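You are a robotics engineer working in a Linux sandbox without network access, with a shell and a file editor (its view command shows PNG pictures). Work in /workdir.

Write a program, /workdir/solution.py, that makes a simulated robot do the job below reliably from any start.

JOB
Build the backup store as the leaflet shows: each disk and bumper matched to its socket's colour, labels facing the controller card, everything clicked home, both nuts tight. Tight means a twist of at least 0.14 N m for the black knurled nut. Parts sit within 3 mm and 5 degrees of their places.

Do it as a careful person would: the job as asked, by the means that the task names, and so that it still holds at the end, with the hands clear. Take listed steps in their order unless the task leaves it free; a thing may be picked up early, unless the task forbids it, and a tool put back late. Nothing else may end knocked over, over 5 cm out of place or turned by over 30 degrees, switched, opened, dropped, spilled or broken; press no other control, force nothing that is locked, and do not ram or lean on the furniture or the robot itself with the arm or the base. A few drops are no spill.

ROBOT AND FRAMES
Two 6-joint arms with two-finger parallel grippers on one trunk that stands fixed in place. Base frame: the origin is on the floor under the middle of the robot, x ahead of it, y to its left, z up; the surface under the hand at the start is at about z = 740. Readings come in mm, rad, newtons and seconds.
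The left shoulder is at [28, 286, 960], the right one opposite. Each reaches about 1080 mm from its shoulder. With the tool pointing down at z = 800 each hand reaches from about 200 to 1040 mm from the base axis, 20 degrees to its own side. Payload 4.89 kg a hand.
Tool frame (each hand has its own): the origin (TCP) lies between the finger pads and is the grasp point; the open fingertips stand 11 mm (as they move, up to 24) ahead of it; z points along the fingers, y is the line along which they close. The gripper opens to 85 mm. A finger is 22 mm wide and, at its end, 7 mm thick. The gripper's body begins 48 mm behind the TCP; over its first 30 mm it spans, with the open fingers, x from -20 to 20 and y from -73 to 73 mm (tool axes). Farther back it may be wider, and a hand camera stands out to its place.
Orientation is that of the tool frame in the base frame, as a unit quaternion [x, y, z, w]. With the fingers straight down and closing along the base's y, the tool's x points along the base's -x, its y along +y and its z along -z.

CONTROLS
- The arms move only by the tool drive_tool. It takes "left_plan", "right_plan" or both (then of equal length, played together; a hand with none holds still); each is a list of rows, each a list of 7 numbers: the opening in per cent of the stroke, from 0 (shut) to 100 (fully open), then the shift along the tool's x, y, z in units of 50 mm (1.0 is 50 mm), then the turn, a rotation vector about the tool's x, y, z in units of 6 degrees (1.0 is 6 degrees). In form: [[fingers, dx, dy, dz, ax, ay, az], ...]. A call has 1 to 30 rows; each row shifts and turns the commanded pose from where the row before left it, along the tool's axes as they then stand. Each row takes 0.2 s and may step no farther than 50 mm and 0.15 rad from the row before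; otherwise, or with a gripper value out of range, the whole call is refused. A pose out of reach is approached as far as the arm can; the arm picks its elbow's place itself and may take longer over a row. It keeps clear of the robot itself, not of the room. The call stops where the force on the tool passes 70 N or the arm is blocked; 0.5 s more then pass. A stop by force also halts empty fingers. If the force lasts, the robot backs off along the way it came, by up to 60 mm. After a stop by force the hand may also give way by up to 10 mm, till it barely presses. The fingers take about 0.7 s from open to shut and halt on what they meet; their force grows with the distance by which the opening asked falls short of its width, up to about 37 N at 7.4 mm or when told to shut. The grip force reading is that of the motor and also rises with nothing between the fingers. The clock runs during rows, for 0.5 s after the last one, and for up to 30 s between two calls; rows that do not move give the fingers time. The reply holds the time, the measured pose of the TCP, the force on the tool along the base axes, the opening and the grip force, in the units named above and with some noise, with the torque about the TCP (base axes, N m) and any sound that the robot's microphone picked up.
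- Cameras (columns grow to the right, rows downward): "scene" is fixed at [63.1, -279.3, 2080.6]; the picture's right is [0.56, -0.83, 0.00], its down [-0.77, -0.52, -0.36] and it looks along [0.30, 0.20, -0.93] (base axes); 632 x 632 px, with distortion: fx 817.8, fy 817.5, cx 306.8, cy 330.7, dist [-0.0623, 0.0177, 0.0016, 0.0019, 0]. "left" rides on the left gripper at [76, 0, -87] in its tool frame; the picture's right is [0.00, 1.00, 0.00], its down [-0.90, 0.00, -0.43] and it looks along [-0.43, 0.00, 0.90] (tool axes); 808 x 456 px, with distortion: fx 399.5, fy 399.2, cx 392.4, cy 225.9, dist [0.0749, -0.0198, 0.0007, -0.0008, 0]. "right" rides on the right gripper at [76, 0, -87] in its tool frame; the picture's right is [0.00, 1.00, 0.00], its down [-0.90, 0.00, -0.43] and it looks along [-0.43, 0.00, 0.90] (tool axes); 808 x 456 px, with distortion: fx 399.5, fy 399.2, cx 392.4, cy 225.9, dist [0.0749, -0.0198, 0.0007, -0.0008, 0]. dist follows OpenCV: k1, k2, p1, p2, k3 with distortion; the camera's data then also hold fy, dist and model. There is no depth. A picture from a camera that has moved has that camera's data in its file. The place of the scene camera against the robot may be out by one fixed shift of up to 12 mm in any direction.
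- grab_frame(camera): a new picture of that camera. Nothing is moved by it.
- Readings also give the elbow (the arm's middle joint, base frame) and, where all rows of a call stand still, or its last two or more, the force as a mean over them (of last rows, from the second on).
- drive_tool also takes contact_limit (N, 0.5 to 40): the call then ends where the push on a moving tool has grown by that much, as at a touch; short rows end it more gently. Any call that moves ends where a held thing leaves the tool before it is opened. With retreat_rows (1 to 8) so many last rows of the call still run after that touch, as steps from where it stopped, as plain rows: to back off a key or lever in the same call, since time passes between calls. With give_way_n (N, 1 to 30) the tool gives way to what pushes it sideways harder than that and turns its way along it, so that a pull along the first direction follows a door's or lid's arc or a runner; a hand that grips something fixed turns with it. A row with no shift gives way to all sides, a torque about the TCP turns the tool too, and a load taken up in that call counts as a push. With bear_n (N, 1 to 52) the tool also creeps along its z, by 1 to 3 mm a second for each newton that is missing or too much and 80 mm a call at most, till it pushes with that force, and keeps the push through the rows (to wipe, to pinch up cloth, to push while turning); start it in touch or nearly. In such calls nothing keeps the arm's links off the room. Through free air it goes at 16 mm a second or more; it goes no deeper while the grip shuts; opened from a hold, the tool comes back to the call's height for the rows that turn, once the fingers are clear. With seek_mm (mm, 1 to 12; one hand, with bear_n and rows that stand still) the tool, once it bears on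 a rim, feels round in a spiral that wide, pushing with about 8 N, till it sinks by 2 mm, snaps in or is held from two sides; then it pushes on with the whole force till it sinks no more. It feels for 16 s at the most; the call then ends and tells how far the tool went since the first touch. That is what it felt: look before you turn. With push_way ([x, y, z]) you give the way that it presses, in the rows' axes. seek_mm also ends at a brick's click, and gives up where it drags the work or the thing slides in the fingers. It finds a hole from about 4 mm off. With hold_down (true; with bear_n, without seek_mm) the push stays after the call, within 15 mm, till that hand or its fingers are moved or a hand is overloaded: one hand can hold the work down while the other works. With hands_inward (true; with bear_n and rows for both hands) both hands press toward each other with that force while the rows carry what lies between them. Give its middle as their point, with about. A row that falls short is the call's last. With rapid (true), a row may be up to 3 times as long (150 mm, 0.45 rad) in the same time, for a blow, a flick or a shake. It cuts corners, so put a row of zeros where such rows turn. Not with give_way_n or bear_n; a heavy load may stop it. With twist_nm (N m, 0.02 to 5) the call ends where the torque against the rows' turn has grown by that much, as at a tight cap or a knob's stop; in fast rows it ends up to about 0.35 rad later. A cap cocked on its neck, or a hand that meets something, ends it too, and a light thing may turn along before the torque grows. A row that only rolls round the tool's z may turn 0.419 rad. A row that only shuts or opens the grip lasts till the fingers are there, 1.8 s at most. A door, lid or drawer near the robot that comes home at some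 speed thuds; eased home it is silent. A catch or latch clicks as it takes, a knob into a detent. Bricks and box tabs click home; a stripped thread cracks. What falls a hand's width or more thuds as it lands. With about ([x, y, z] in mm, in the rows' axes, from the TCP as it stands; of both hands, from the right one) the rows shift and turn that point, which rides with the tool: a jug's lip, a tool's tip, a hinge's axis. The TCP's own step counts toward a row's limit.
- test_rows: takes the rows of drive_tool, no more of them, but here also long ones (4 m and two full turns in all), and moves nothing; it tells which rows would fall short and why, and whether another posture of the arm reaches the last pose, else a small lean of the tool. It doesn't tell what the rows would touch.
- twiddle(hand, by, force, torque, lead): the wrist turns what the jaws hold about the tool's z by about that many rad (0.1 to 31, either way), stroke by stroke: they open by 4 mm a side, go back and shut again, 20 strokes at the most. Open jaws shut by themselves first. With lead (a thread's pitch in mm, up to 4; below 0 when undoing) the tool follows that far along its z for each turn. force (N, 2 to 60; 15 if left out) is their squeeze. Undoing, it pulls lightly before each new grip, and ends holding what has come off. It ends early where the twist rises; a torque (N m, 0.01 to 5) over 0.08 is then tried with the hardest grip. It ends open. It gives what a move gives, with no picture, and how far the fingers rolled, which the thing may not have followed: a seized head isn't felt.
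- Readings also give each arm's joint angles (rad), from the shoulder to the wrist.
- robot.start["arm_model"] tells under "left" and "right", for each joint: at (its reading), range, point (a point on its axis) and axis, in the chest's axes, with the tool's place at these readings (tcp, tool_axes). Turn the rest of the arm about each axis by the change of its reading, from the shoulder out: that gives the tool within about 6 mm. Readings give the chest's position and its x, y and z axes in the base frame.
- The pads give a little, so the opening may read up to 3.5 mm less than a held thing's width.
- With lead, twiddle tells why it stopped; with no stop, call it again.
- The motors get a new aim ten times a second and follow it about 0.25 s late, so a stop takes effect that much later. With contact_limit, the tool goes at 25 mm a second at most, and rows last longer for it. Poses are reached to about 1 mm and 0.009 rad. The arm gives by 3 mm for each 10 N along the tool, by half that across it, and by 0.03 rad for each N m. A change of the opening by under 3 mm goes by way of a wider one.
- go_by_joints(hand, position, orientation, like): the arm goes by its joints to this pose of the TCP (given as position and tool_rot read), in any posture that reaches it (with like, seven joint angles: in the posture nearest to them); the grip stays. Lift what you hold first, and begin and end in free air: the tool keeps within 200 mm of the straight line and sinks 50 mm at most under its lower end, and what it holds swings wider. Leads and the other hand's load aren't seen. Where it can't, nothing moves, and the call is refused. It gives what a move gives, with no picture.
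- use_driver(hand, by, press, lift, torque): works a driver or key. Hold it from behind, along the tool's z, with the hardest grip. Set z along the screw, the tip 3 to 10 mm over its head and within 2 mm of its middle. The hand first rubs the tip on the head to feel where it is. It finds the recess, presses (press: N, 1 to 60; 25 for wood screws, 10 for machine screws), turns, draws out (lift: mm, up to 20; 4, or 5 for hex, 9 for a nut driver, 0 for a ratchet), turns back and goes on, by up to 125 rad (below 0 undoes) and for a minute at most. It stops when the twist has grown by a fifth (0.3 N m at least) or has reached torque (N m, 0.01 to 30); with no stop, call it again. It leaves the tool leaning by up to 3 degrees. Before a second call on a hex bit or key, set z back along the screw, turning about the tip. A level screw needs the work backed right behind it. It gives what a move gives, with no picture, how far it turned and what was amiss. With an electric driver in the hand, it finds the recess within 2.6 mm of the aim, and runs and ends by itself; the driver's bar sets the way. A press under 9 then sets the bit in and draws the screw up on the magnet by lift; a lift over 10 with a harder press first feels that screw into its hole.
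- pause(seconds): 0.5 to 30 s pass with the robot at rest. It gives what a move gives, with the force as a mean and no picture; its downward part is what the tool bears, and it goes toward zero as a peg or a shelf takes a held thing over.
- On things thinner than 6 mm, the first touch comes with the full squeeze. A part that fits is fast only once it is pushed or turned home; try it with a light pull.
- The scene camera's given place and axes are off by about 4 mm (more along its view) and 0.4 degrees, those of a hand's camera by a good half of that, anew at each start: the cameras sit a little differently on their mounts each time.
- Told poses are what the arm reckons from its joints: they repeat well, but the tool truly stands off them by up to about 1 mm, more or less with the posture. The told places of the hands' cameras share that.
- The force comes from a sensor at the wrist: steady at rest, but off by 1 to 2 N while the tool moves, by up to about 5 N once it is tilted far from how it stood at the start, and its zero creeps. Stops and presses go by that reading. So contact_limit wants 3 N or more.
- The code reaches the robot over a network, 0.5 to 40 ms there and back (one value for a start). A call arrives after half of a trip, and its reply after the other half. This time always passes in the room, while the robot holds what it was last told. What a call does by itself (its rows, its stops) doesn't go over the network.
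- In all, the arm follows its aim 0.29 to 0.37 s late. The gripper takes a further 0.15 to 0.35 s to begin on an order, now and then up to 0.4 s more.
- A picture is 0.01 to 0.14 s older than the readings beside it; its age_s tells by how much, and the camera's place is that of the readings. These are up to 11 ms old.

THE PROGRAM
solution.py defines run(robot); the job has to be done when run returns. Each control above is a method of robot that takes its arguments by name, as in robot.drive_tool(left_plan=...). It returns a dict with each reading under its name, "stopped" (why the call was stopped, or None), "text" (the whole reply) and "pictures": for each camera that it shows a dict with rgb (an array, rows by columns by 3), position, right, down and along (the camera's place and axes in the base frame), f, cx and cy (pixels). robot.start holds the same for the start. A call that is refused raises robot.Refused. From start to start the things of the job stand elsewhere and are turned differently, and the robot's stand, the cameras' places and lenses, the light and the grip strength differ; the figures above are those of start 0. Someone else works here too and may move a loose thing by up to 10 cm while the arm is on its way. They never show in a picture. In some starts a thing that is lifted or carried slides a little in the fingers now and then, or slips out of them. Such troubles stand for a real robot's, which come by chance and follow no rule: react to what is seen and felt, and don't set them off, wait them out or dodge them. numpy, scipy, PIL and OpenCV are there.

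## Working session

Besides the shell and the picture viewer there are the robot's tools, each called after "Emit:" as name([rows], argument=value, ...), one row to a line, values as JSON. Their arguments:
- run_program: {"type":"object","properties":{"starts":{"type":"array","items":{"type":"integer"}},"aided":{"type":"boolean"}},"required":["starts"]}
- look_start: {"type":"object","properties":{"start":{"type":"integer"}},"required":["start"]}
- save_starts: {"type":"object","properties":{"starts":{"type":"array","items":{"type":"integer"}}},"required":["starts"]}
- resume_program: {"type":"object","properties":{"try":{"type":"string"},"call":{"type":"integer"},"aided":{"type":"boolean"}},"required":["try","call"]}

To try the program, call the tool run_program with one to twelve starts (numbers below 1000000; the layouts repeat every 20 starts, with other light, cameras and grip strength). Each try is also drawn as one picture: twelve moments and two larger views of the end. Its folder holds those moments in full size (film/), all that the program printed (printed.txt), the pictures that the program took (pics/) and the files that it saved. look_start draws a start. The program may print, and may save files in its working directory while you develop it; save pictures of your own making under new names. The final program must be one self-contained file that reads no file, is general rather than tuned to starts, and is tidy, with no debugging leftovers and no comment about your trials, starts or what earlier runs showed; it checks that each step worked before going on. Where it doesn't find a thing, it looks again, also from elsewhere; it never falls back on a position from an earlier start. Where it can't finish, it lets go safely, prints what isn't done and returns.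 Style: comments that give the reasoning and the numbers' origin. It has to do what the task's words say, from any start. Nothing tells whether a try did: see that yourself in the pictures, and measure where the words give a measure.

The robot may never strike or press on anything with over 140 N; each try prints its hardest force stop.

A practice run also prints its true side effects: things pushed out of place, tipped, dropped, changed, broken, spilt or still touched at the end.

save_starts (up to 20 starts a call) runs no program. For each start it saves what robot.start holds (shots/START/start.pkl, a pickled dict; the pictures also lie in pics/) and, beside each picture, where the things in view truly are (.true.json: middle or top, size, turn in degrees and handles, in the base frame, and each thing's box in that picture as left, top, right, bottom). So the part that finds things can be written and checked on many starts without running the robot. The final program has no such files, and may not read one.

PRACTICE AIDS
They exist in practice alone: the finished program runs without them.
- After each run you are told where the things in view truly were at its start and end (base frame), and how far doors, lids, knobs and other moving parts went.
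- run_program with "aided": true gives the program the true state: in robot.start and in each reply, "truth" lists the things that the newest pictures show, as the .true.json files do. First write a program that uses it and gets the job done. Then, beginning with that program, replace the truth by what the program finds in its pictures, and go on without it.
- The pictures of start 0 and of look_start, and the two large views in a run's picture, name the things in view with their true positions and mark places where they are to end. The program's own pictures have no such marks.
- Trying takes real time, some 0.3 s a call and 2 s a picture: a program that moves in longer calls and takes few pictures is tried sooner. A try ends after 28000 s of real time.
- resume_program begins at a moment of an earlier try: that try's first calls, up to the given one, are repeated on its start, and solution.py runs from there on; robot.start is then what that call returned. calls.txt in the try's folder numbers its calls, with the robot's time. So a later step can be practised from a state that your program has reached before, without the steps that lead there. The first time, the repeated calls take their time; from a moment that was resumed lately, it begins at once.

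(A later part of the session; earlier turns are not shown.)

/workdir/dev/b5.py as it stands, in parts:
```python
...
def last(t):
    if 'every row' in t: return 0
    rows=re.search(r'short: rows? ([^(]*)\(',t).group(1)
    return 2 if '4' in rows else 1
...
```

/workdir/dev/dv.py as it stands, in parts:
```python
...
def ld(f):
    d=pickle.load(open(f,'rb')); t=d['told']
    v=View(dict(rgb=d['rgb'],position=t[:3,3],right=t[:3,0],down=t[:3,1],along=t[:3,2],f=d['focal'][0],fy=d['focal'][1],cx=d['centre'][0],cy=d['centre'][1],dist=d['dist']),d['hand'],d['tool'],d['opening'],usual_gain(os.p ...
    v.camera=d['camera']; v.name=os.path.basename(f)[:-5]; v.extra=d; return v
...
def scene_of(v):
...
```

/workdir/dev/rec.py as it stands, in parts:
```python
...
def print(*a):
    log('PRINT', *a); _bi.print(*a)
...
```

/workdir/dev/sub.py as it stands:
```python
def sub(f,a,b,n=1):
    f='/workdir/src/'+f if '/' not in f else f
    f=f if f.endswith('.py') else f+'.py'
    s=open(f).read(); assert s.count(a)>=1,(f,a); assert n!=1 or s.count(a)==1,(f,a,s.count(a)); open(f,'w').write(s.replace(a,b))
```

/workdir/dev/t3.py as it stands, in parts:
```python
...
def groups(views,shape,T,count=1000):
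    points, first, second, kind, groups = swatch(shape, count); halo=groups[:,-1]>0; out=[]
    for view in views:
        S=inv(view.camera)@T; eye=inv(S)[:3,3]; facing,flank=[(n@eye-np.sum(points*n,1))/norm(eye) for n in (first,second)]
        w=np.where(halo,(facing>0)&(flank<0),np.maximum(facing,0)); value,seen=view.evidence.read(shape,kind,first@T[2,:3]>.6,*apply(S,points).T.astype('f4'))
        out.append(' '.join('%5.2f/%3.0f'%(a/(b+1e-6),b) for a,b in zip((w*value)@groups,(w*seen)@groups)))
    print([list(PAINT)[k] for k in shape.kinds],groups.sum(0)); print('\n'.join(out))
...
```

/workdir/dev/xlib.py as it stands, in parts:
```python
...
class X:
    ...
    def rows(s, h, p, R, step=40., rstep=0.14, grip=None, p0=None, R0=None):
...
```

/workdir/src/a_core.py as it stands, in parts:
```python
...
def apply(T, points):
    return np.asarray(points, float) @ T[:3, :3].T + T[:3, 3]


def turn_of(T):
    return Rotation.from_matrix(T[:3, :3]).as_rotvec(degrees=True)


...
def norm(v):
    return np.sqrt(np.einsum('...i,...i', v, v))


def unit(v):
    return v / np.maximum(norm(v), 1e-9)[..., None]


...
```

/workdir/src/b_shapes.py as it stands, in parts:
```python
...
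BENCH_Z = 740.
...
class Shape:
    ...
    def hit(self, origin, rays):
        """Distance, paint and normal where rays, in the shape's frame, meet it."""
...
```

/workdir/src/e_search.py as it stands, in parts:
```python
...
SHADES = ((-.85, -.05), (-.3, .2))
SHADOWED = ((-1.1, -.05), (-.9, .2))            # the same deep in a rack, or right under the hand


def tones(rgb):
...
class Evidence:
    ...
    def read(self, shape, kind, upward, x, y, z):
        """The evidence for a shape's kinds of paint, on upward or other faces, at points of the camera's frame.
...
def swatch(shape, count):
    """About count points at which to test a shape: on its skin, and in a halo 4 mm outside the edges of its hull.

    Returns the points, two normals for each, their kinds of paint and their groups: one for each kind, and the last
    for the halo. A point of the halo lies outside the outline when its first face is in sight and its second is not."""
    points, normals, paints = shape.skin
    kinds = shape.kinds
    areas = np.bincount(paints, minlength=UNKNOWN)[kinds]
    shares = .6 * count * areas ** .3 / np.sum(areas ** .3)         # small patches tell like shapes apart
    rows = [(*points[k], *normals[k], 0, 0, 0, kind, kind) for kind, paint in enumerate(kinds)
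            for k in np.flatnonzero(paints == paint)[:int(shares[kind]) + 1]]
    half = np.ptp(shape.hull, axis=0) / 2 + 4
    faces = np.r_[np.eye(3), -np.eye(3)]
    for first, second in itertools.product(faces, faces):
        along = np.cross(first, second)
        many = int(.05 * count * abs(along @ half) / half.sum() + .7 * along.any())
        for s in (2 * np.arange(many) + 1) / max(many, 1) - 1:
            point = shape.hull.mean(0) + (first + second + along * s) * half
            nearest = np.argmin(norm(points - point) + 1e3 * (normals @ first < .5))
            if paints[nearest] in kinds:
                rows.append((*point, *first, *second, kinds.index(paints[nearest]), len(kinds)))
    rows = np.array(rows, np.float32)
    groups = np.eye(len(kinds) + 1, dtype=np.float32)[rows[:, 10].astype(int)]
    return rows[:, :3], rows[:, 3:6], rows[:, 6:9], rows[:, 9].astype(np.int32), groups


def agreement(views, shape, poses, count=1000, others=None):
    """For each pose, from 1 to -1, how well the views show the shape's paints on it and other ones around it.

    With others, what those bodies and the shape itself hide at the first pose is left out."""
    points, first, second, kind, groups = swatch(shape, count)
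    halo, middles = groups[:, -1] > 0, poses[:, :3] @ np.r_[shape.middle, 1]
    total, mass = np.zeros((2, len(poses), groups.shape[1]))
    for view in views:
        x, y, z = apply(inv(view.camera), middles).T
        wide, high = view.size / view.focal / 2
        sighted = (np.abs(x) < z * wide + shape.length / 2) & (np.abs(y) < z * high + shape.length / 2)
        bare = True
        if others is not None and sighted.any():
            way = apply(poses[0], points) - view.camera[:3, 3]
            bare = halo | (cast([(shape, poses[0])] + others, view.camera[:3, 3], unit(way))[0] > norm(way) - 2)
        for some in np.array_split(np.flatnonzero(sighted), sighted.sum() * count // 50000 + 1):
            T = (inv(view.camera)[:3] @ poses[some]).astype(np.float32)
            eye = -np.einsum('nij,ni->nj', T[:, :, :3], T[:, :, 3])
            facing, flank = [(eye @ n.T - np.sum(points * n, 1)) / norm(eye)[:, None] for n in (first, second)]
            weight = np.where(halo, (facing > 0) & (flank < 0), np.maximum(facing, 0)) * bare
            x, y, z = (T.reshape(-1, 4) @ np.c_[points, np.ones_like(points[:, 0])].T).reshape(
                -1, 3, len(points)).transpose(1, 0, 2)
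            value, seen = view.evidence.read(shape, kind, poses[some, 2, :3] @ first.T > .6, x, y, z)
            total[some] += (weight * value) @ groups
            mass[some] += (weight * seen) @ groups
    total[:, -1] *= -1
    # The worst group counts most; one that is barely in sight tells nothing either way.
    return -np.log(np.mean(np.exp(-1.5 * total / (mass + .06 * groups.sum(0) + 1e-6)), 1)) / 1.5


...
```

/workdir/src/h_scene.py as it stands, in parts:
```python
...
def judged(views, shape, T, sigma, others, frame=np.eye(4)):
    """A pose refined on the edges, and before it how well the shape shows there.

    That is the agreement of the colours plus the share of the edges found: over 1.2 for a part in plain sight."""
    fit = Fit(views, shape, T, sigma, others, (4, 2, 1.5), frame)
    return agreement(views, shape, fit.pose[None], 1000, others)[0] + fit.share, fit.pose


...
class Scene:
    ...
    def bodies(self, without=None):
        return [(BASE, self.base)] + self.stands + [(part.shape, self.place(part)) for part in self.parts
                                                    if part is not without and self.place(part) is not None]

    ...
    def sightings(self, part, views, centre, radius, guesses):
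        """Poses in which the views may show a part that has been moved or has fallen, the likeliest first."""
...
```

```bash
cd /workdir; cat src/b_shapes.py; cat dev/dv.py dev/rec.py dev/s2.py dev/s3.py
```

```text
# ------------------------------------------------------------------ shapes

BENCH_Z = 740.

# How the upward faces look once a picture is scaled so that the bench has its colour below.
# The last three are never searched for: one stands for any colour, how dark a hollow looks depends on the light,
# and the card's cut edge is too thin to show its own.
PAINT = dict(bench=(100, 135, 165), white=(185, 203, 211), black=(53, 56, 55), mat=(62, 66, 67), slate=(57, 66, 75),
             silver=(175, 194, 206), steel=(165, 176, 172), paper=(184, 199, 200), wood=(155, 135, 100),
             board=(52, 92, 62), olive=(84, 108, 68), maroon=(90, 54, 51), red=(165, 70, 66), green=(73, 147, 90),
             blue=(63, 110, 188), yellow=(204, 192, 63), knurl=(66, 69, 67), sticker=(130, 137, 133),
             tin=(120, 128, 126), unknown=(0, 0, 0), hollow=(15, 15, 15), cut=(84, 108, 68))
PAINT_INDEX = {name: k for k, name in enumerate(PAINT)}
PAINT_RGB = np.array(list(PAINT.values()), float)
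# What mirrors the room and its lamps may show this much lighter than a matt paint (in logarithms).
GLOSS = np.array([dict(tin=.45, maroon=.3, olive=.15, board=.1).get(name, 0.) for name in PAINT], np.float32)
UNKNOWN = PAINT_INDEX['unknown']


def enter_boxes(boxes, origin, rays):
    """For boxes (each a low and a high corner) x rays: where the ray enters (inf: never); also for each axis alone."""
    steep = np.ascontiguousarray(1 / np.where(np.abs(rays) < 1e-9, 1e-9, rays).T)
    a, b = (boxes[:, 0] - origin)[:, :, None] * steep, (boxes[:, 1] - origin)[:, :, None] * steep
    first, last = np.minimum(a, b), np.maximum(a, b).min(1)
    t = first.max(1)
    return np.where((t <= last) & (last > 0), t, np.inf), first


class Shape:
    """A thing made of boxes (paint, x0, x1, y0, y1, z0, z1) and upright rods (paint, x, y, radius, z0, z1).

    Boxes under blunt are rounded or bevelled in fact: they hide things, but give no edges to measure.
    hull (length, width, z0, z1) is the box that makes most of its outline, if that is not the first one."""

    def __init__(self, boxes=(), rods=(), blunt=(), spacing=2.5, hull=None):
        every = list(boxes) + list(blunt)
        self.boxes = np.sort(np.array([b[1:] for b in every], float).reshape(-1, 3, 2), 2).transpose(0, 2, 1)
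        self.rods = np.array([r[1:] for r in rods], float).reshape(-1, 5)
        self.paints = np.array([PAINT_INDEX[p[0]] for p in every + list(rods)])
        around = [[(x - r, y - r, z0), (x + r, y + r, z1)] for x, y, r, z0, z1 in self.rods]
        self.blocks = np.r_[self.boxes, np.reshape(around, (-1, 2, 3))]
        self.centres, self.sizes = self.blocks.mean(1), np.ptp(self.blocks, axis=1)
        self.hull = self.blocks[0] if hull is None else np.reshape(block('', *hull)[1:], (3, 2)).T
        self.bounds = np.array([end(np.r_[self.hull, self.blocks.reshape(-1, 3)], 0) for end in (np.min, np.max)])
        self.middle, self.length, self.spacing = self.bounds.mean(0), np.ptp(self.bounds, axis=0).max(), spacing
        self.corners = np.array(list(itertools.product(*self.bounds.T)))
        points, tangents = [np.zeros((0, 3))], [np.zeros((0, 3))]
        for box, axis in itertools.product(self.boxes[:len(boxes)], range(3)):
            spans = [self.stations(*box[:, k]) if k == axis else box[:, k] for k in range(3)]
            points.append(np.reshape(list(itertools.product(*spans)), (-1, 3)))
            tangents.append(np.tile(np.eye(3)[axis], (len(points[-1]), 1)))
        for x, y, r, z0, z1 in self.rods:
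            angle = np.linspace(0, 2 * np.pi, max(12, int(4 * np.pi * r / spacing)), endpoint=False)
            for z in (z0, z1):
                points.append(np.c_[x + r * np.cos(angle), y + r * np.sin(angle), np.full(len(angle), z)])
                tangents.append(np.c_[-np.sin(angle), np.cos(angle), 0 * angle])
        self.points, self.tangents = np.concatenate(points), np.concatenate(tangents)

    def stations(self, low, high):
        """Places along an edge, away from its corners."""
        if high - low < 2.5:
            return np.zeros(0)
        count = int(np.clip(round((high - low) / self.spacing), 2, 30))
        return low + (high - low) * (np.arange(count) + 1) / (count + 1)

    def distance(self, points):
        """How far points of the shape's frame lie outside it (below 0: inside); rods count as their boxes."""
        beyond = np.abs(np.ascontiguousarray(points.T) - self.centres[:, :, None]) - self.sizes[:, :, None] / 2
        return np.min(np.linalg.norm(np.maximum(beyond, 0), axis=1) + np.minimum(beyond.max(1), 0), 0)

    def skin(self):
        """Points strewn evenly and in no order over the surface, with their normals and paints."""
        random = np.random.default_rng(0)
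        area = (self.sizes.prod(1)[:, None] / self.sizes).ravel()
        part, axis = np.divmod(random.choice(len(area), 8000, p=area / area.sum()), 3)
        normals = np.eye(3)[axis] * random.choice([-1, 1], (len(part), 1))
        within = np.where(normals == 0, random.uniform(-1, 1, normals.shape), normals)
        rod, flank = part >= len(self.boxes), (part >= len(self.boxes)) & (axis < 2)
        within[flank, :2] = normals[flank, :2] = unit(within[flank, :2])
        points = self.centres[part] + within * self.sizes[part] / 2
        bare = np.where(rod, norm(within[:, :2]) < 1.001, self.distance(points + .02 * normals) > 0)
        return points[bare], normals[bare], self.paints[part[bare]]

    def kinds(self):
        """The paints that show on it."""
        return sorted(paint for paint in set(self.skin[2].tolist()) if paint < UNKNOWN)

    def edges(self, eye):
        """Points on the edges and their directions; a rod's flanks depend on where it is seen from."""
        points, tangents = [self.points], [self.tangents]
        for x, y, r, z0, z1 in self.rods:
            toward = np.arctan2(eye[1] - y, eye[0] - x)
            half = np.arccos(min(1., r / max(np.hypot(eye[0] - x, eye[1] - y), 1e-6)))
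            z = self.stations(z0, z1)
            for angle in (toward - half, toward + half):
                points.append(np.c_[0 * z + x + r * np.cos(angle), 0 * z + y + r * np.sin(angle), z])
                tangents.append(np.tile([0., 0., 1.], (len(z), 1)))
        return np.concatenate(points), np.concatenate(tangents)

    def hit(self, origin, rays):
        """Distance, paint and normal where rays, in the shape's frame, meet it."""
        row = np.arange(len(rays))
        t, by_axis = enter_boxes(self.blocks, origin, rays)
        flank = np.zeros(t.shape, bool)
        for k, (x, y, r, z0, z1) in enumerate(self.rods, len(self.boxes)):
            o, d = origin[:2] - (x, y), rays[:, :2]
            a, b = np.maximum(norm(d) ** 2, 1e-12), d @ o
            root = np.sqrt(np.maximum(b * b - a * (o @ o - r * r), 0))
            enter, leave = (-b - root) / a, (-b + root) / a
            flank[k] = enter > t[k] - 1e-6
            meet = np.maximum(enter, np.minimum(t[k], 1e6))
            z = origin[2] + meet * rays[:, 2]
            t[k] = np.where((root > 0) & (meet < leave) & (z > z0 - 1e-3) & (z < z1 + 1e-3), meet, np.inf)
        first = t.argmin(0)
        t, flank = t[first, row], flank[first, row]
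        normal = -np.eye(3)[by_axis[first, :, row].argmax(1)] * np.sign(rays)
        normal[flank, :2] = unit(origin[:2] + np.minimum(t[flank, None], 1e6) * rays[flank, :2]
                                 - self.centres[first[flank], :2])
        return t, self.paints[first], normal * np.where(flank[:, None], (1, 1, 0), 1)


def mirrored(boxes, x=False, y=False):
    """The boxes with their mirror images in x and in y."""
    signs = itertools.product((1, -1) if x else (1,), (1, -1) if y else (1,))
    return [(p, a * x0, a * x1, b * y0, b * y1, z0, z1) for a, b in signs for p, x0, x1, y0, y1, z0, z1 in boxes]


def block(paint, length, width, z0, z1, x=0., y=0.):
    return paint, x - length / 2, x + length / 2, y - width / 2, y + width / 2, z0, z1


def fingertip(opening):
    """How far the fingertips stand ahead of the TCP: each swings on a link 57 mm long (11 mm open, 24 shut)."""
    return np.sqrt(57. ** 2 - (opening / 2 - 5.) ** 2) - 32.3


def gripper_bodies(view):
    """What the hand's own fingers hide in its picture: the pads, their backing and the links, with a margin."""
    if view.tool is None:
        return []
    y, z = view.opening / 2, fingertip(view.opening)
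    boxes = [('unknown', -12, 12, y - .3, y + 9, z - 39, z + 1), ('unknown', -10, 10, y + 6, y + 15, z - 39, z - 3),
             ('unknown', -21, 21, y - 1, y + 24, z - 60, z - 34), ('unknown', -21, 21, y, 78, z - 75, z - 42),
             ('unknown', -22, 22, -75, 75, -80, -38)]
    return [(Shape(blunt=mirrored(boxes, y=True)), view.tool)]


def overlap(shape, T, bodies):
    """The share of a shape's skin that would lie well inside other bodies or the bench."""
    points = apply(T, shape.skin[0][:200])
    within = points[:, 2] < BENCH_Z - 2
    for other, S in bodies:
        own = apply(inv(S), points)
        if np.all((own.max(0) > other.bounds[0]) & (own.min(0) < other.bounds[1])):
            within |= other.distance(own) < -.7
    return within.mean()
import sys,os,pickle,glob,json
import numpy as np, cv2
np.set_printoptions(precision=2,suppress=True,linewidth=170)
for f in sorted(glob.glob('/workdir/src/[a-z]_*.py')): exec(compile(open(f).read(),f,'exec'))
View.image=property(lambda v:v.rgb*v.gain); View.raw=property(lambda v:v.rgb)
def loadview(f):
    d=pickle.load(open(f,'rb')); p=d['pic']; s=d['state']
    h=min(('left','right'),key=lambda h:abs(norm(np.array(s[h+'_position'])-p['position'])-115))
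    T=np.eye(4); T[:3,:3]=Rotation.from_quat(s[h+'_tool_rot']).as_matrix(); T[:3,3]=s[h+'_position']
    v=View(p,h,T,s[h+'_grip_width']); v.name=os.path.basename(f)[:-4]; v.state=s
    return v
def draw(o,s=3,crop=True,T=None):
    v=o.view; im=cv2.resize((255*(np.clip(v.image,0,255)/255.)**.75).astype('u1')[:,:,::-1],None,fx=s,fy=s,interpolation=cv2.INTER_CUBIC)
    at=o.at if T is None else v.project(apply(T,o.points))
    for a,f,w,n in zip(at,o.found,o.weight,o.across):
        r=abs((a-f)@n)
        c=(0,255,0) if w>0 and r<.5 else (0,255,255) if w>0 and r<1 else (0,0,255) if w>0 else (255,0,255)
        cv2.circle(im,tuple(int(round(16*q)) for q in (a+.5)*s-.5),20,c,-1,cv2.LINE_AA,4)
    if crop and len(at):
        lo=np.maximum(at.min(0)-15,0)*s; hi=(at.max(0)+15)*s
        im=im[int(lo[1]):int(hi[1]),int(lo[0]):int(hi[0])]
    im=np.ascontiguousarray(im)
    cv2.putText(im,getattr(v,'name',''),(3,12),0,.45,(0,255,255))
    return im
def mosaic(ims,out,W=1600):
    rows=[];cur=[];w=0
    for i in ims:
        if i.shape[1]>W: i=cv2.resize(i,None,fx=W/i.shape[1],fy=W/i.shape[1],interpolation=cv2.INTER_AREA)[:,:W]
        if w+i.shape[1]>W: rows.append(cur);cur=[];w=0
        cur.append(i);w+=i.shape[1]
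    rows.append(cur); o=[]
    for r in rows:
        h=max(i.shape[0] for i in r); m=np.zeros((h,W,3),'u1'); x=0
        for i in r: m[:i.shape[0],x:x+i.shape[1]]=i; x+=i.shape[1]
        o.append(m)
    cv2.imwrite(out,np.vstack(o))
def pv(v,T,axes,off,ra,rb,s=6,grid=10,gamma=.7):
    """plane view in object frame T; axes e.g. (0,1); off = coordinate of the third axis"""
    a=np.arange(ra[0],ra[1],1/s); b=np.arange(rb[1],rb[0],-1/s); aa,bb=np.meshgrid(a,b)
    P=np.full(aa.shape+(3,),float(off)); P[...,axes[0]]=aa; P[...,axes[1]]=bb
    uv=v.project(apply(T,P)).astype('f4')
    im=cv2.remap(np.clip(v.image,0,255).astype('u1')[:,:,::-1].copy(),uv,None,cv2.INTER_CUBIC)
    im=(255*(im/255.)**gamma).astype('u1'); ov=im.copy()
    for t in range(int(np.ceil(ra[0]/grid))*grid,int(ra[1])+1,grid):
        c=int(round((t-ra[0])*s)); cv2.line(ov,(c,0),(c,im.shape[0]),(0,0,255),1)
        for i in (im,ov): cv2.putText(i,str(t),(c+1,10),0,.35,(0,255,255))
    for t in range(int(np.ceil(rb[0]/grid))*grid,int(rb[1])+1,grid):
        c=int(round((rb[1]-t)*s)); cv2.line(ov,(0,c),(im.shape[1],c),(0,0,255),1)
        for i in (im,ov): cv2.putText(i,str(t),(1,c-1),0,.35,(0,255,255))
    return cv2.addWeighted(im,.7,ov,.3,0)
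def dimfit(views,make,P,T0s,sigT,sigP=2.,cams=None,reaches=(4,2,1.5,1.5),others=(),perview=(.3,.3,.3,.03,.03,.03),fixed=(),bias=True,quiet=False):
    """fit named dimensions P (dict) + object poses T0s (list; all of the same shape) + per-view camera noise (+ per-hand camera fix when cams is a dict)"""
    names=list(P); p0=np.array([P[n] for n in names],float)
    nP=len(names); nT=len(T0s); hands=sorted(cams) if cams is not None else []
    sig=np.r_[[0 if n in fixed else sigP for n in names],np.tile(sigT,nT),np.tile([3,3,3,.5,.5,.5],len(hands)),.5 if bias else 0,np.tile(perview,len(views))]
    x=np.zeros(len(sig)); iT=nP; iH=iT+6*nT; iB=iH+6*len(hands); iV=iB+1
    cam0=[v.camera if cams is None else v.told for v in views]
    def cam(x,k):
        c=cam0[k]
        if cams is not None:
            j=iH+6*hands.index(views[k].hand); c=c@pose(x[j:j+3],x[j+3:j+6])
        j=iV+6*k; return c@pose(x[j:j+3],x[j+3:j+6])
    Tof=lambda x,i:nudged(T0s[i],x[iT+6*i:iT+6*i+6],T0s[i][:3,3])
    mk=lambda x:make(dict(zip(names,p0+x[:nP])))
    for reach in reaches:
        S=mk(x); dB=[]
        for k in range(nP):
            y=x.copy(); y[k]+=.01; dB.append((mk(y).blocks-S.blocks)/.01)
        dB=np.array(dB).reshape(nP,len(S.blocks),2,3); items=[]
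        for k,v in enumerate(views):
            v.camera=cam(x,k)
            for i in range(nT):
                o=Outline(v,S,Tof(x,i),list(others)+[(S,Tof(x,j)) for j in range(nT) if j!=i],reach).match(reach)
                if not len(o.points): continue
                t=(o.points[:,None]-S.blocks[None,:,0])/np.maximum(S.blocks[:,1]-S.blocks[:,0],1e-6)
                ins=np.all((t>-1e-6)&(t<1+1e-6),2); on=((abs(t)<1e-6)|(abs(t-1)<1e-6)).sum(2)*1.
                rr=np.hypot(t[...,0]-.5,t[...,1]-.5); on[:,len(S.boxes):]=np.where(abs(rr-.5)<1e-6,3,0)[:,len(S.boxes):]
                b=(ins*on).argmax(1); t=t[np.arange(len(b)),b]
                D=dB[:,b,0]*(1-t)+dB[:,b,1]*t
                items.append((k,i,o,D,np.sign(o.change.sum(1))))
        xl=x.copy()
        def res(x,it):
            k,i,o,D,sg=it; pts=o.points+np.tensordot(x[:nP]-xl[:nP],D,1)
            return np.sum((o.view.pixels(apply(inv(cam(x,k))@Tof(x,i),pts))-o.found)*o.across,1)+sg*x[iB]
        for cut in (max(2.5,reach),max(1.5,reach/2),max(1,reach/3)):
            H=np.zeros((len(x),len(x))); g=np.zeros(len(x)); allr=[]
            for it in items:
                k,i,o=it[:3]; idx=list(range(nP))+list(range(iT+6*i,iT+6*i+6))+[iB]+list(range(iV+6*k,iV+6*k+6))
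                if cams is not None: j=iH+6*hands.index(views[k].hand); idx+=list(range(j,j+6))
                idx=[j for j in idx if sig[j]>0]
                r=res(x,it); J=[]
                for j in idx:
                    y=x.copy(); y[j]+=1e-3; J.append((res(y,it)-r)/1e-3)
                J=np.array(J).T; w=o.weight*np.maximum(1-(r/cut)**2,0)**2/.5**2
                H[np.ix_(idx,idx)]+=J.T@(w[:,None]*J); g[idx]+=J.T@(w*r); allr.append(r[o.weight>0])
            fr=np.flatnonzero(sig>0); Hf=H[np.ix_(fr,fr)]+np.diag(sig[fr]**-2.)
            x[fr]-=np.linalg.solve(Hf,g[fr]+x[fr]/sig[fr]**2)
    sd=np.zeros(len(x)); sd[fr]=np.sqrt(np.diag(np.linalg.inv(Hf))); r=np.concatenate(allr)
    if not quiet:
        print('rms %.2f inl %.2f n %d bias %.2f'%(r[abs(r)<1].std(),np.mean(abs(r)<1),len(r),x[iB]))
        print('  '.join('%s=%.2f(%.2f)'%(n,p0[k]+x[k],sd[k]) for k,n in enumerate(names)))
        for i in range(nT): print('pose',Tof(x,i)[:3,3],turn_of(Tof(x,i)))
    for j,h in enumerate(hands): cams[h]=pose(x[iH+6*j:iH+6*j+3],x[iH+6*j+3:iH+6*j+6]); print(h,x[iH+6*j:iH+6*j+6])
    for k,v in enumerate(views): v.camera=cam(x,k)
    return mk(x),[Tof(x,i) for i in range(nT)],x[iV:].reshape(-1,6)
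MOUNT_=np.eye(4); MOUNT_[:3,:3]=np.array([[0,1,0],[-.90259,0,-.43051],[-.43051,0,.90259]]).T; MOUNT_[:3,3]=[76,0,-87]
def toolmode(v):
    v.tool[:3,:3]=v.told[:3,:3]@MOUNT_[:3,:3].T; v.told=v.tool@MOUNT_; v.camera=v.told; return v
def shotview(i,h):
    s=pickle.load(open(f'/workdir/shots/{i}/start.pkl','rb'))
    T=np.eye(4); T[:3,:3]=Rotation.from_quat(s[h+'_tool_rot']).as_matrix(); T[:3,3]=s[h+'_position']
    v=View(s['pictures'][h],h,T,s[h+'_grip_width']); v.name=f'{i}{h}'; return toolmode(v)
FIX0={'left':pose([-.3,1.9,-1.9],[-.14,0,-.2]),'right':pose([-.1,-1.,1.3],[-.3,-.1,.2])}
def lv(n,run='runs/003_start0/'):
    v=loadview(run+n+'.pkl'); v.camera=v.told@FIX0[v.hand]; return v
@functools.cache
def usual_gain(folder,hand):
    return balance(pickle.load(open(sorted(glob.glob(folder+'/???_'+hand[0]+'_*.view'))[0],'rb'))['rgb'],None)
def ld(f):
    d=pickle.load(open(f,'rb')); t=d['told']
    v=View(dict(rgb=d['rgb'],position=t[:3,3],right=t[:3,0],down=t[:3,1],along=t[:3,2],f=d['focal'][0],fy=d['focal'][1],cx=d['centre'][0],cy=d['centre'][1],dist=d['dist']),d['hand'],d['tool'],d['opening'],usual_gain(os.path.dirname(f),d['hand']))
    v.camera=d['camera']; v.name=os.path.basename(f)[:-5]; v.extra=d; return v
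def lds(run,pat='*'):
    return [ld(f) for f in sorted(glob.glob(f'/workdir/runs/{run}/{pat}.view'))]
def bgr(v,s=1,raw=False,gamma=1):
    im=(v.raw if raw else np.clip(v.image,0,255))[:,:,::-1]; im=(255*(im/255.)**gamma).astype('u1')
    im=np.ascontiguousarray(cv2.resize(im,None,fx=s,fy=s,interpolation=cv2.INTER_AREA if s<1 else cv2.INTER_CUBIC))
    cv2.putText(im,getattr(v,'name',''),(3,12),0,.45,(0,255,255)); return im
def wire(v,S,T,s=2,pad=25,gamma=.6,box=None,others=()):
    """all visible edge points of a shape drawn small over an enlarged picture"""
    eye=v.camera[:3,3]; pts,_=S.edges(apply(inv(T),eye)); w=apply(T,pts); at=v.project(w)
    d=cast([(S,T)]+list(others)+gripper_bodies(v),eye,unit(w-eye))[0]; at=at[(d>norm(w-eye)-1)&v.inside(at)]
    im=bgr(v,s,gamma=gamma)
    for a in at: cv2.circle(im,tuple(int(round(16*q)) for q in (a+.5)*s-.5),14,(0,255,255),-1,cv2.LINE_AA,4)
    lo,hi=(np.maximum(at.min(0)-pad,0),at.max(0)+pad) if box is None else np.reshape(box,(2,2))
    im=np.ascontiguousarray(im[int(lo[1]*s):int(hi[1]*s),int(lo[0]*s):int(hi[0]*s)]); cv2.putText(im,v.name,(3,12),0,.45,(0,0,255)); return im
def shape_of(name):
    n=name.split('_')[2]
    if 'disk' in n: return disk_shape(n.split('-')[0])
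    if 'bumper' in n: return bumper_shape(n.split('-')[0])
    return globals()[n.upper()]
_PARTS=parts_in_order()
def scene_of(v):
    st=v.extra['state']; sc=Scene.__new__(Scene); sc.parts=[dataclasses.replace(p) for p in _PARTS]; sc.base=st['base']; sc.outline=st['outline']
    for p,(n,T,seated,last) in zip(sc.parts,st['parts']): p.pose,p.seated,p.last=T,seated,last
    sc.stands=[([DISK_RACK,FAN_RACK,BLOCK][k],T) for k,T in st['stands']]
    sc.leaflet=[(Shape(blunt=[('unknown',*b.T.ravel())]),T) for b,T in st['leaflet']]
    sc.bare=st.get('bare'); sc.ground=None; sc.backdrop=[]
    for p,T in zip(sc.parts,st.get('slots',[])): p.slot=T
    return sc


# ---- development only: log and save what the hands see
import pickle as _pk, time as _time, traceback as _tb, builtins as _bi
np.set_printoptions(precision=2, suppress=True, linewidth=200)
_N, TAG, _LOG, TRUTH, _JOB, _QUIET = [0], [''], open('log.txt', 'w'), [[]], [None], [0]
def log(*a):
    _bi.print(*a, file=_LOG); _LOG.flush()
def print(*a):
    log('PRINT', *a); _bi.print(*a)
def P(T):
    return 'None' if T is None else '(%s / %s)' % (','.join('%.1f' % q for q in T[:3, 3]), ','.join('%.1f' % q for q in turn_of(T)))
class Spy:
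    def __init__(self, robot): self.r = robot; self.start = robot.start; self.Refused = robot.Refused; self.n = 0
    def __getattr__(self, name):
        def call(**k):
            self.n += 1; reply = getattr(self.r, name)(**k)
            if name == 'grab_frame': TRUTH[0] = reply.get('truth', [])
            return reply
        return call
def true_of(part, near):
    c = [t for t in TRUTH[0] if part.name.split()[0] in t['name'] and part.name.split()[-1] in t['name'] and 'rack' not in t['name'] and 'block' not in t['name']]
    return min(c, key=lambda t: norm(np.array(t['centre']) - near)) if c else None
def true_err(part, T):
    m = apply(T, part.shape.middle); t = true_of(part, m)
    return 'true %s dyaw %.0f tilt %s' % ((np.array(t['centre']) - m).round(1), (t['yaw'] - yaw_of(T) + 90) % 180 - 90, t['tilt']) if t else 'true -'
def wrapm(cls, name):
    """logging wrapper; an error in the logging itself is noted and the wrapped call's outcome stands"""
    def deco(f):
        old = getattr(cls, name)
        def new(*a, **k):
            out = []
            def inner(*a2, **k2):
                try: out.append((True, old(*a2, **k2)))
                except Exception as e: out.append((False, e)); raise
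                return out[-1][1]
            try: return f(inner, *a, **k)
            except Exception as e:
                if not out or out[-1][1] is not e: log('LOGERR', name, repr(e))
                if not out: return old(*a, **k)
                if out[-1][0]: return out[-1][1]
                raise out[-1][1]
        setattr(cls, name, new)
    return deco
def state():
    sc = _JOB[0].scene
    return dict(base=sc.base, outline=sc.outline, parts=[(p.name, p.pose, p.seated, p.last) for p in sc.parts], slots=[p.slot for p in sc.parts], bare=None if sc.bare is None else sc.bare.astype('f4'),
                stands=[([DISK_RACK, FAN_RACK, BLOCK].index(s), T) for s, T in sc.stands], leaflet=[(s.bounds, T) for s, T in sc.leaflet],
                mounts=[h.mount for h in _JOB[0].arms.hands], goals=[h.goal for h in _JOB[0].arms.hands], aims=[h.aim for h in _JOB[0].arms.hands])
_PLAN = [None]
@wrapm(Hand, 'look')
def _(old, self):
    v = old(self); _N[0] += 1; v.name = '%03d_%s_%s' % (_N[0], self.name[0], TAG[0].replace(' ', '-'))
    pl = _PLAN[0]
    _pk.dump(dict(rgb=v.rgb, told=v.told, tool=v.tool, camera=v.camera, hand=v.hand, opening=v.opening, focal=v.focal, centre=v.centre, dist=v.dist, truth=TRUTH[0], state=state(),
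                  plan=pl and dict(part=_JOB[0].scene.parts.index(pl.part), held=pl.held, nominal=inv(pl.hold.tool), gripped=pl.gripped, pinch=pl.hold.pinch, width=pl.hold.width, may_swing=pl.may_swing, pick=pl.pick, put=pl.put)), open(v.name + '.view', 'wb'))
    log('  look', v.name, 'call', self.robot.n)
    return v
@wrapm(Hand, 'note')
def _(old, self, reply):
    old(self, reply)
    extra = [l for l in reply['text'].split('\n') if not l.startswith(('left', 'right', 'chest', 'time', 'hardest', 'stops so'))]
    e = inv(getattr(self, 'goal', self.tool)) @ self.tool
    f = lambda v, n=1: ','.join('%.*f' % (n, q) for q in v)
    log(' %.0f %s %s h%.0f e%s/%s F%s M%s w%.1f q%.0f %s' % (reply['time'], self.name[0], f(self.tool[:3, 3]), heading(self.tool), f(self.tool[:3, :3] @ e[:3, 3]), f(turn_of(e)), f(self.force, 0), f(reply[self.name + '_moment'], 2), self.opening, reply[self.name + '_finger_force'], ' | '.join(extra).replace("the force on the tool changed by as much as was asked; the commanded pose now lies on the row's line, as far along as the tool got", 'TOUCH').replace('; the commanded pose is now the measured one', '')))
_judged, _J = judged, []
def judged(*a, **k):
    r = _judged(*a, **k); _J.append(r); return r
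def tagged(name):
    @wrapm(Job, name)
    def _(old, self, x=None, *a, **k):
        part = getattr(x, 'part', x); before = TAG[0]
        if isinstance(x, Plan): _PLAN[0] = x
        TAG[0] = (part.name + '_' if isinstance(part, Part) else '') + name.replace('_', ''); _J.clear(); t0 = _time.process_time()
        if name == 'attempt': n = self.arms.hands[0].robot.n; log('==', part.name, 'call', n, 'cpu %.0f' % _time.process_time()); _pk.dump(state(), open('state_%04d.pk' % n, 'wb'))
        try: r = old(self, *([] if x is None else [x]), *a, **k); return r
        finally:
            TAG[0] = before
            if name == 'survey': log('SURVEY cpu %.0f' % (_time.process_time() - t0), 'missing', [p.name for p in self.scene.parts if p.pose is None], 'base', P(self.scene.base), [P(inv(MOUNT) @ h.mount) for h in self.arms.hands])
            if name == 'inspect': log('INSPECT', part.name, ['%.2f' % j[0] for j in _J], 'moved', P(inv(x.pick) @ part.pose) if part.pose is not None else '', true_err(part, part.pose if part.pose is not None else x.pick))
            if name == 'take': log('TAKE', part.name, x.hand.name, 'seats' if x.seats else 'RELAY', 'w%.0f cost %.1f lean %.0f m%d' % (x.hold.width, x.hold.cost, lean_of(x.pick @ x.hold.tool), x.margin), ['%.2f' % j[0] for j in _J], 'opening %.1f' % x.hand.opening)
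            if name == 'search_for': log('SEARCH cpu %.0f' % (_time.process_time() - t0), part.name, P(part.pose), true_err(part, part.pose) if part.pose is not None else true_of(part, np.zeros(3)))
            if name == 'examine' and _J: log('EXAMINE %.2f' % _J[-1][0], P(_J[-1][1]), 'tilt %.0f' % tilt_of(_J[-1][1]), true_err(part, _J[-1][1]))
            if name == 'confirm': S = self.scene.base @ x.put; log('CONFIRM', part.name, ['%.2f %s' % (j[0], P(inv(S) @ j[1])) for j in _J], true_err(part, S), part.seated)
for _n in ('survey', 'search_for', 'examine', 'inspect', 'take', 'line_up', 'confirm', 'set_down', 'drag', 'attempt'): tagged(_n)
@wrapm(Job, 'watch_hold')
def _(old, self, plan, view):
    _J.clear(); g = plan.gripped; old(self, plan, view)
    log('HOLD', plan.part.name, 'same' if g is plan.gripped else 'MOVED', P(plan.held @ plan.hold.tool), '%.2f slid %.2f swung %.2f' % (_J[0][0], max(j[0] for j in _J[2:12]), max([j[0] for j in _J[12:]] or [0])), true_err(plan.part, view.tool @ plan.held))
_F = []
@wrapm(Fit, '__init__')
def _(old, self, *a, **k):
    old(self, *a, **k); _F[:] = [self]
@wrapm(Scene, 'follow_base')
def _(old, self, *a, **k):
    B = self.base; r = old(self, *a, **k); log('BASE %.2f' % _F[0].share, P(inv(B) @ self.base)); return r
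@wrapm(Scene, 'sightings')
def _(old, self, part, *a):
    _J.clear(); t0 = _time.process_time(); r = old(self, part, *a)
    log('SIGHT cpu %.0f' % (_time.process_time() - t0), ['%.2f' % j[0] for j in _J], [true_err(part, T) for T in r[:2]], true_of(part, np.zeros(3))); return r
@wrapm(Arms, 'choose')
def _(old, self, *a):
    t0 = _time.process_time()
    try: return old(self, *a)
    finally:
        if _time.process_time() - t0 > 8: log('CHOOSE cpu %.0f' % (_time.process_time() - t0))
@wrapm(Arms, 'way_out')
def _(old, self, part):
    r = old(self, part); log('DRAG', part.name, r[0].name, P(r[1]), r[2].round()); return r
@wrapm(Hand, 'drive')
def _(old, self, poses, **k):
    if 'seek_mm' in k: log('SEEK at gap %.1f' % _JOB[0].gap(_PLAN[0]))
    return old(self, poses, **k)
@wrapm(Job, 'push')
def _(old, self, plan, *a):
    r = old(self, plan, *a); log('PUSH', plan.part.name, r, 'gap %.1f' % self.gap(plan), 'click' * plan.hand.clicked); return r
@wrapm(Job, 'tighten')
def _(old, self, plan):
    r = old(self, plan); log('TIGHTEN', r, 'gap %.1f' % self.gap(plan)); return r
@wrapm(Job, '__init__')
def _(old, self, robot):
    _JOB[0] = self; old(self, Spy(robot))
_run = run
def run(robot):
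    try: _run(robot)
    except Exception:
        log('Trace', _tb.format_exc()); _bi.print('CRASH', _tb.format_exc().split('\n')[-2])
    import resource; log('END cpu %.0f mem %d' % (_time.process_time(), resource.getrusage(0).ru_maxrss / 1024))
"""s2.py [runs]: replay every near search (4 views) offline"""
exec(open('/workdir/dev/dv.py').read())
import time
pat=os.environ.get('PAT','*')
for run in sys.argv[1:]:
    fs=sorted(glob.glob(f'runs/{run}/*.view')); done=set()
    for k,f in enumerate(fs):
        b=os.path.basename(f)
        if not (b.endswith('searchfor.view') and not fs[k-1].endswith('searchfor.view') and glob.fnmatch.fnmatch(b,pat)): continue
        vs=[ld(q) for q in fs[k:k+4]]; name=b.split('_')[2].replace('-',' '); sc=scene_of(vs[0]); p=[q for q in sc.parts if q.name==name and not q.seated][0]
        tr=[t for v in vs for t in v.extra['truth'] if name.split()[0] in t['name'] and name.split()[-1] in t['name'] and 'rack' not in t['name'] and 'block' not in t['name']]
        if p.last is None or not tr: continue
        t=min(tr,key=lambda t:norm(t['centre']-p.last[:3,3])); key=(name,tuple(t['centre']))
        if key in done and not os.environ.get('ALL'): continue
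        done.add(key); t0=time.time(); o=[]
        for T in sc.sightings(p,vs,np.r_[p.last[:2,3],BENCH_Z],250,[])[:3]:
            m=apply(T,p.shape.middle); o.append('%.2f e%.0f t%.0f'%(judged(vs,p.shape,T,(1,)*6,sc.bodies(p))[0],norm(t['centre']-m),tilt_of(T)))
        print(run[:3],run[9:],b[:3],name,'z%.0f t%d'%(t['centre'][2],t['tilt']),'|',' | '.join(o),flush=True)
"""s3.py part runs: replay the survey's search for one kind of part"""
exec(open('/workdir/dev/dv.py').read())
name=sys.argv[1]; o=[]
for run in sys.argv[2:]:
    vs=lds(run,'*survey')[-12:]; w=ld(sorted(glob.glob(f'runs/{run}/*_inspect.view'))[0]); sc=scene_of(w)
    for v in vs: v.camera=v.tool@w.extra['state']['mounts'][v.hand=='right']
    p=[q for q in sc.parts if q.name==name][0]; T0=p.pose; p.pose=None
    for q in sc.parts[-2:]: q.pose=None
    R=[]; m=sc.measure; sc.measure=lambda *a:(R.append(m(*a)),R[-1])[1]
    ok=sc.find(p,vs); T=sc.either_way(vs,p,p.pose) if ok else T0
    print(run,ok,['%.2f e%.0f'%(s,norm(S[:3,3]-T0[:3,3])) for s,S in R],'dyaw %.0f'%wrap(yaw_of(T)-yaw_of(T0)),flush=True)
```

```bash
cd /workdir; cp -r src src_old9; cat > /tmp/t1.py <<'EOF'
exec(open('/workdir/dev/dv.py').read())
import time
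fs=sorted(glob.glob('runs/022_start53/*card_searchfor.view'))
vs=[ld(f) for f in fs[:4]]; sc=scene_of(vs[0]); p=sc.parts[5]; print(p.name,p.last[:3,3])
t0=time.time()
for T in sc.sightings(p,vs,np.r_[p.last[:2,3],BENCH_Z],250,[])[:4]:
    print('%.2f'%judged(vs,p.shape,T,(1,)*6,sc.bodies(p))[0],apply(T,p.shape.middle),turn_of(T))
print(time.time()-t0)
EOF
OMP_NUM_THREADS=1 python3 /tmp/t1.py
cat > /tmp/e.py <<'EOF'
exec(open('/workdir/dev/sub.py').read())
sub('e_search','''    Returns the points, two normals for each, their kinds of paint and their groups: one for each kind, and the last
    for the halo. A point of the halo lies outside the outline when its first face is in sight and its second is not."""''',
'''    Returns the points, two normals for each, their kinds of paint, their groups (one for each kind, and the last for
    the halo) and, for each of the SIDES, which of them the shape itself does not hide from there.
    A point of the halo lies outside the outline when its first face is in sight and its second is not."""''')
sub('e_search','''    return rows[:, :3], rows[:, 3:6], rows[:, 6:9], rows[:, 9].astype(np.int32), groups
''','''    exposed = [(groups[:, -1] > 0) | (shape.hit(eye, unit(rows[:, :3] - eye))[0] > norm(rows[:, :3] - eye) - 2)
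               for eye in shape.middle + 400 * SIDES]
    return rows[:, :3], rows[:, 3:6], rows[:, 6:9], rows[:, 9].astype(np.int32), groups, np.array(exposed)
''')
sub('e_search','''    points, first, second, kind, groups = swatch(shape, count)''','''    points, first, second, kind, groups, exposed = swatch(shape, count)''')
sub('e_search','''        bare = True
        if others is not None and sighted.any():''','''        if others is not None and sighted.any():''')
sub('e_search','''            weight = np.where(halo, (facing > 0) & (flank < 0), np.maximum(facing, 0)) * bare
''','''            if others is None:
                bare = exposed[((eye - shape.middle) @ SIDES.T).argmax(1)]
            weight = np.where(halo, (facing > 0) & (flank < 0), np.maximum(facing, 0)) * bare
''')
sub('e_search','''SHADOWED = ((-1.1, -.05), (-.9, .2))            # the same deep in a rack, or right under the hand
''','''SHADOWED = ((-1.1, -.05), (-.9, .2))            # the same deep in a rack, or right under the hand
SIDES = unit(np.array([way for way in itertools.product(range(-2, 3), repeat=3) if 2 in map(abs, way)]))
''')
EOF
python3 /tmp/e.py; OMP_NUM_THREADS=1 python3 /tmp/t1.py
```

```text
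card [527.5   39.4  797.64]
0.84 [ 395.74 -159.34  886.47] [ 60.29 -86.33  67.55]
0.51 [497.82 128.16 765.78] [-54.16  83.88  14.88]
0.51 [465.67 111.47 754.63] [ 81.56  49.52 -54.55]
10.54240870475769
card [527.5   39.4  797.64]Traceback (most recent call last):
  File "/tmp/t1.py", line 6, in <module>
    for T in sc.sightings(p,vs,np.r_[p.last[:2,3],BENCH_Z],250,[])[:4]:
             ~~~~~~~~~~~~^^^^^^^^^^^^^^^^^^^^^^^^^^^^^^^^^^^^^^^^^
  File "/workdir/src/h_scene.py", line 299, in sightings
    seen = sorted((self.measure(views, part, T, (1, 1, 1, 2, 2, 2)) for T in guesses), key=lambda s: -s[0])
  File "/workdir/src/h_scene.py", line 299, in <genexpr>
    seen = sorted((self.measure(views, part, T, (1, 1, 1, 2, 2, 2)) for T in guesses), key=lambda s: -s[0])
                   ~~~~~~~~~~~~^^^^^^^^^^^^^^^^^^^^^^^^^^^^^^^^^^^^
  File "/workdir/src/h_scene.py", line 253, in measure
    return judged(views, shape, climb(views, shape, T, sigma, others=others)[1], np.maximum(sigma, .3), others)
                                ~~~~~^^^^^^^^^^^^^^^^^^^^^^^^^^^^^^^^^^^^^^^
  File "/workdir/src/e_search.py", line 227, in climb
    scores = agreement(views, shape, poses, 300, others)
  File "/workdir/src/e_search.py", line 140, in agreement
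    weight = np.where(halo, (facing > 0) & (flank < 0), np.maximum(facing, 0)) * bare
                                                                                 ^^^^
UnboundLocalError: cannot access local variable 'bare' where it is not associated with a value
```

```bash
cd /workdir; cat > /tmp/e.py <<'EOF'
exec(open('/workdir/dev/sub.py').read())
sub('e_search','''        if others is not None and sighted.any():''','''        if not sighted.any():
            continue
        if others is not None:''')
EOF
python3 /tmp/e.py; OMP_NUM_THREADS=1 python3 /tmp/t1.py
```

```text
card [527.5   39.4  797.64]
1.01 [478.83 113.28 744.08] [-126.64    4.91  125.33]
0.73 [474.13 115.61 761.67] [148.51  -3.32 -86.97]
10.760643005371094
```

```bash
cd /workdir; export OMP_NUM_THREADS=1; ls runs | tr '\n' ' '; cat /tmp/runs.txt; (timeout 560 python3 dev/s2.py $(cd runs; ls -d 014_*) > /tmp/s2a.txt 2>&1 &  timeout 560 python3 dev/s2.py $(cd runs; ls -d 018_*) > /tmp/s2b.txt 2>&1; wait); cat /tmp/s2a.txt /tmp/s2b.txt
```

```text
002_start0 003_start0 004_start0 005_start1 005_start11 005_start13 005_start14 005_start18 005_start2 005_start3 005_start4 005_start5 005_start6 005_start8 005_start9 006_start0 007_start0 008_start1 008_start10 008_start2 008_start3 008_start4 008_start5 008_start6 008_start7 009_start0 009_start12 010_start13 010_start15 010_start16 010_start17 010_start19 010_start5 011_start0 011_start2 012_start20 012_start21 012_start22 012_start23 012_start24 012_start25 012_start26 012_start27 012_start28 012_start29 012_start30 012_start31 013_start20 013_start21 013_start22 013_start23 013_start24 013_start25 013_start26 013_start28 014_start27 014_start29 014_start30 014_start31 014_start32 014_start33 014_start34 014_start35 015_start0 016_start0 016_start1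 017_start20 017_start24 017_start31 017_start33 018_start20 018_start24 018_start31 018_start33 019_start36 019_start37 019_start38 019_start39 019_start40 019_start41 019_start42 019_start53 022_start36 022_start37 022_start39 022_start43 022_start44 022_start45 022_start46 022_start53 019_start40 019_start41 019_start42 013_start23 018_start24 013_start25 013_start26 014_start27 013_start28 014_start29 014_start30 018_start31 014_start32 018_start33 014_start34 014_start35 019_start36 019_start37 019_start38 019_start39014 29 043 fan z781 t0 | 1.67 e1 t0 | 0.83 e20 t175
014 29 113 green bumper z747 t0 | 1.92 e1 t0
014 31 032 wall z771 t0 | 1.60 e0 t0 | 1.41 e16 t4 | 0.93 e36 t86
014 31 074 fan z781 t0 | 1.62 e0 t0 | 0.65 e18 t5 | 0.62 e15 t160
014 33 018 backplane z763 t0 | 1.58 e1 t0
018 20 018 backplane z744 t0 | 1.50 e1 t0
018 20 047 fan z794 t13 | 1.60 e1 t13
018 20 065 filter z753 t77 | 1.63 e1 t77 | 1.17 e14 t91 | 1.18 e13 t92
018 20 121 card z757 t109 | 1.21 e1 t109 | 1.09 e243 t93
018 20 157 card z744 t90 | 1.16 e1 t90 | 0.62 e276 t0
018 20 312 green disk z747 t93 | 1.46 e2 t93 | 0.83 e96 t8
018 20 334 red disk z758 t94 | 1.35 e2 t94 | 0.78 e136 t8 | 0.72 e74 t8
018 20 350 red disk z749 t90 | 1.49 e1 t90
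018 20 366 red disk z749 t90 | 1.46 e1 t90
018 20 391 blue bumper z747 t180 | 1.52 e1 t1
018 20 399 blue bumper z748 t90 | 1.58 e1 t1 | 1.29 e11 t3
018 24 018 backplane z744 t0 | 1.59 e0 t0
018 24 066 yellow disk z747 t90 | 1.39 e1 t90 | 0.83 e13 t90 | 0.69 e23 t90
018 24 074 yellow disk z747 t90 | 1.34 e0 t90 | 0.66 e19 t90
018 24 094 yellow disk z747 t90 | 1.38 e1 t90
018 24 111 blue disk z775 t90 | 1.27 e1 t90
018 24 119 blue disk z745 t90 | 1.44 e1 t90
018 24 147 red disk z745 t90 | 1.18 e1 t90
018 24 169 yellow bumper z753 t0 | 0.89 e3 t22 | 0.87 e32 t7 | 0.64 e19 t41
018 24 192 blue bumper z764 t19 | 1.06 e5 t12 | 0.70 e25 t56
018 24 215 red bumper z753 t0 | 1.70 e1 t1 | 1.27 e14 t1 | 0.86 e32 t16
018 24 231 bar z753 t0 | 1.48 e1 t0
018 24 239 bar z753 t0 | 1.78 e1 t0 | 1.22 e13 t0
018 31 018 backplane z761 t7 | 1.62 e1 t6
018 31 035 wall z771 t0 | 1.42 e0 t0 | 1.15 e189 t140 | 0.84 e25 t6
018 31 052 wall z794 t11 | 1.29 e0 t11 | 1.09 e11 t171 | 0.74 e23 t2
018 31 069 fan z779 t0 | 1.68 e1 t0
018 31 093 card z799 t19 | 0.99 e3 t160 | 0.95 e15 t153 | 0.71 e17 t121
018 31 254 green disk z775 t90 | 1.47 e1 t90
018 31 262 green disk z745 t90 | 1.38 e1 t90
018 31 284 red disk z835 t60 | 1.40 e1 t60 | 0.93 e12 t60
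018 31 313 green bumper z748 t90 | 1.76 e1 t1 | 1.23 e11 t62
018 31 390 red bumper z753 t0 | 1.77 e0 t0
018 33 018 backplane z763 t0 | 1.55 e1 t0 | 0.76 e10 t143
018 33 047 fan z794 t13 | 1.57 e1 t167 | 0.86 e36 t115
018 33 065 filter z796 t0 | 1.26 e1 t0 | 0.69 e15 t166
018 33 080 card z758 t105 | 1.24 e2 t106 | 0.96 e15 t91 | 0.62 e24 t135
018 33 132 blue disk z79 t52 | 
018 33 197 yellow bumper z793 t120 | 1.03 e3 t68 | 0.58 e28 t74 | 0.67 e203 t85
```

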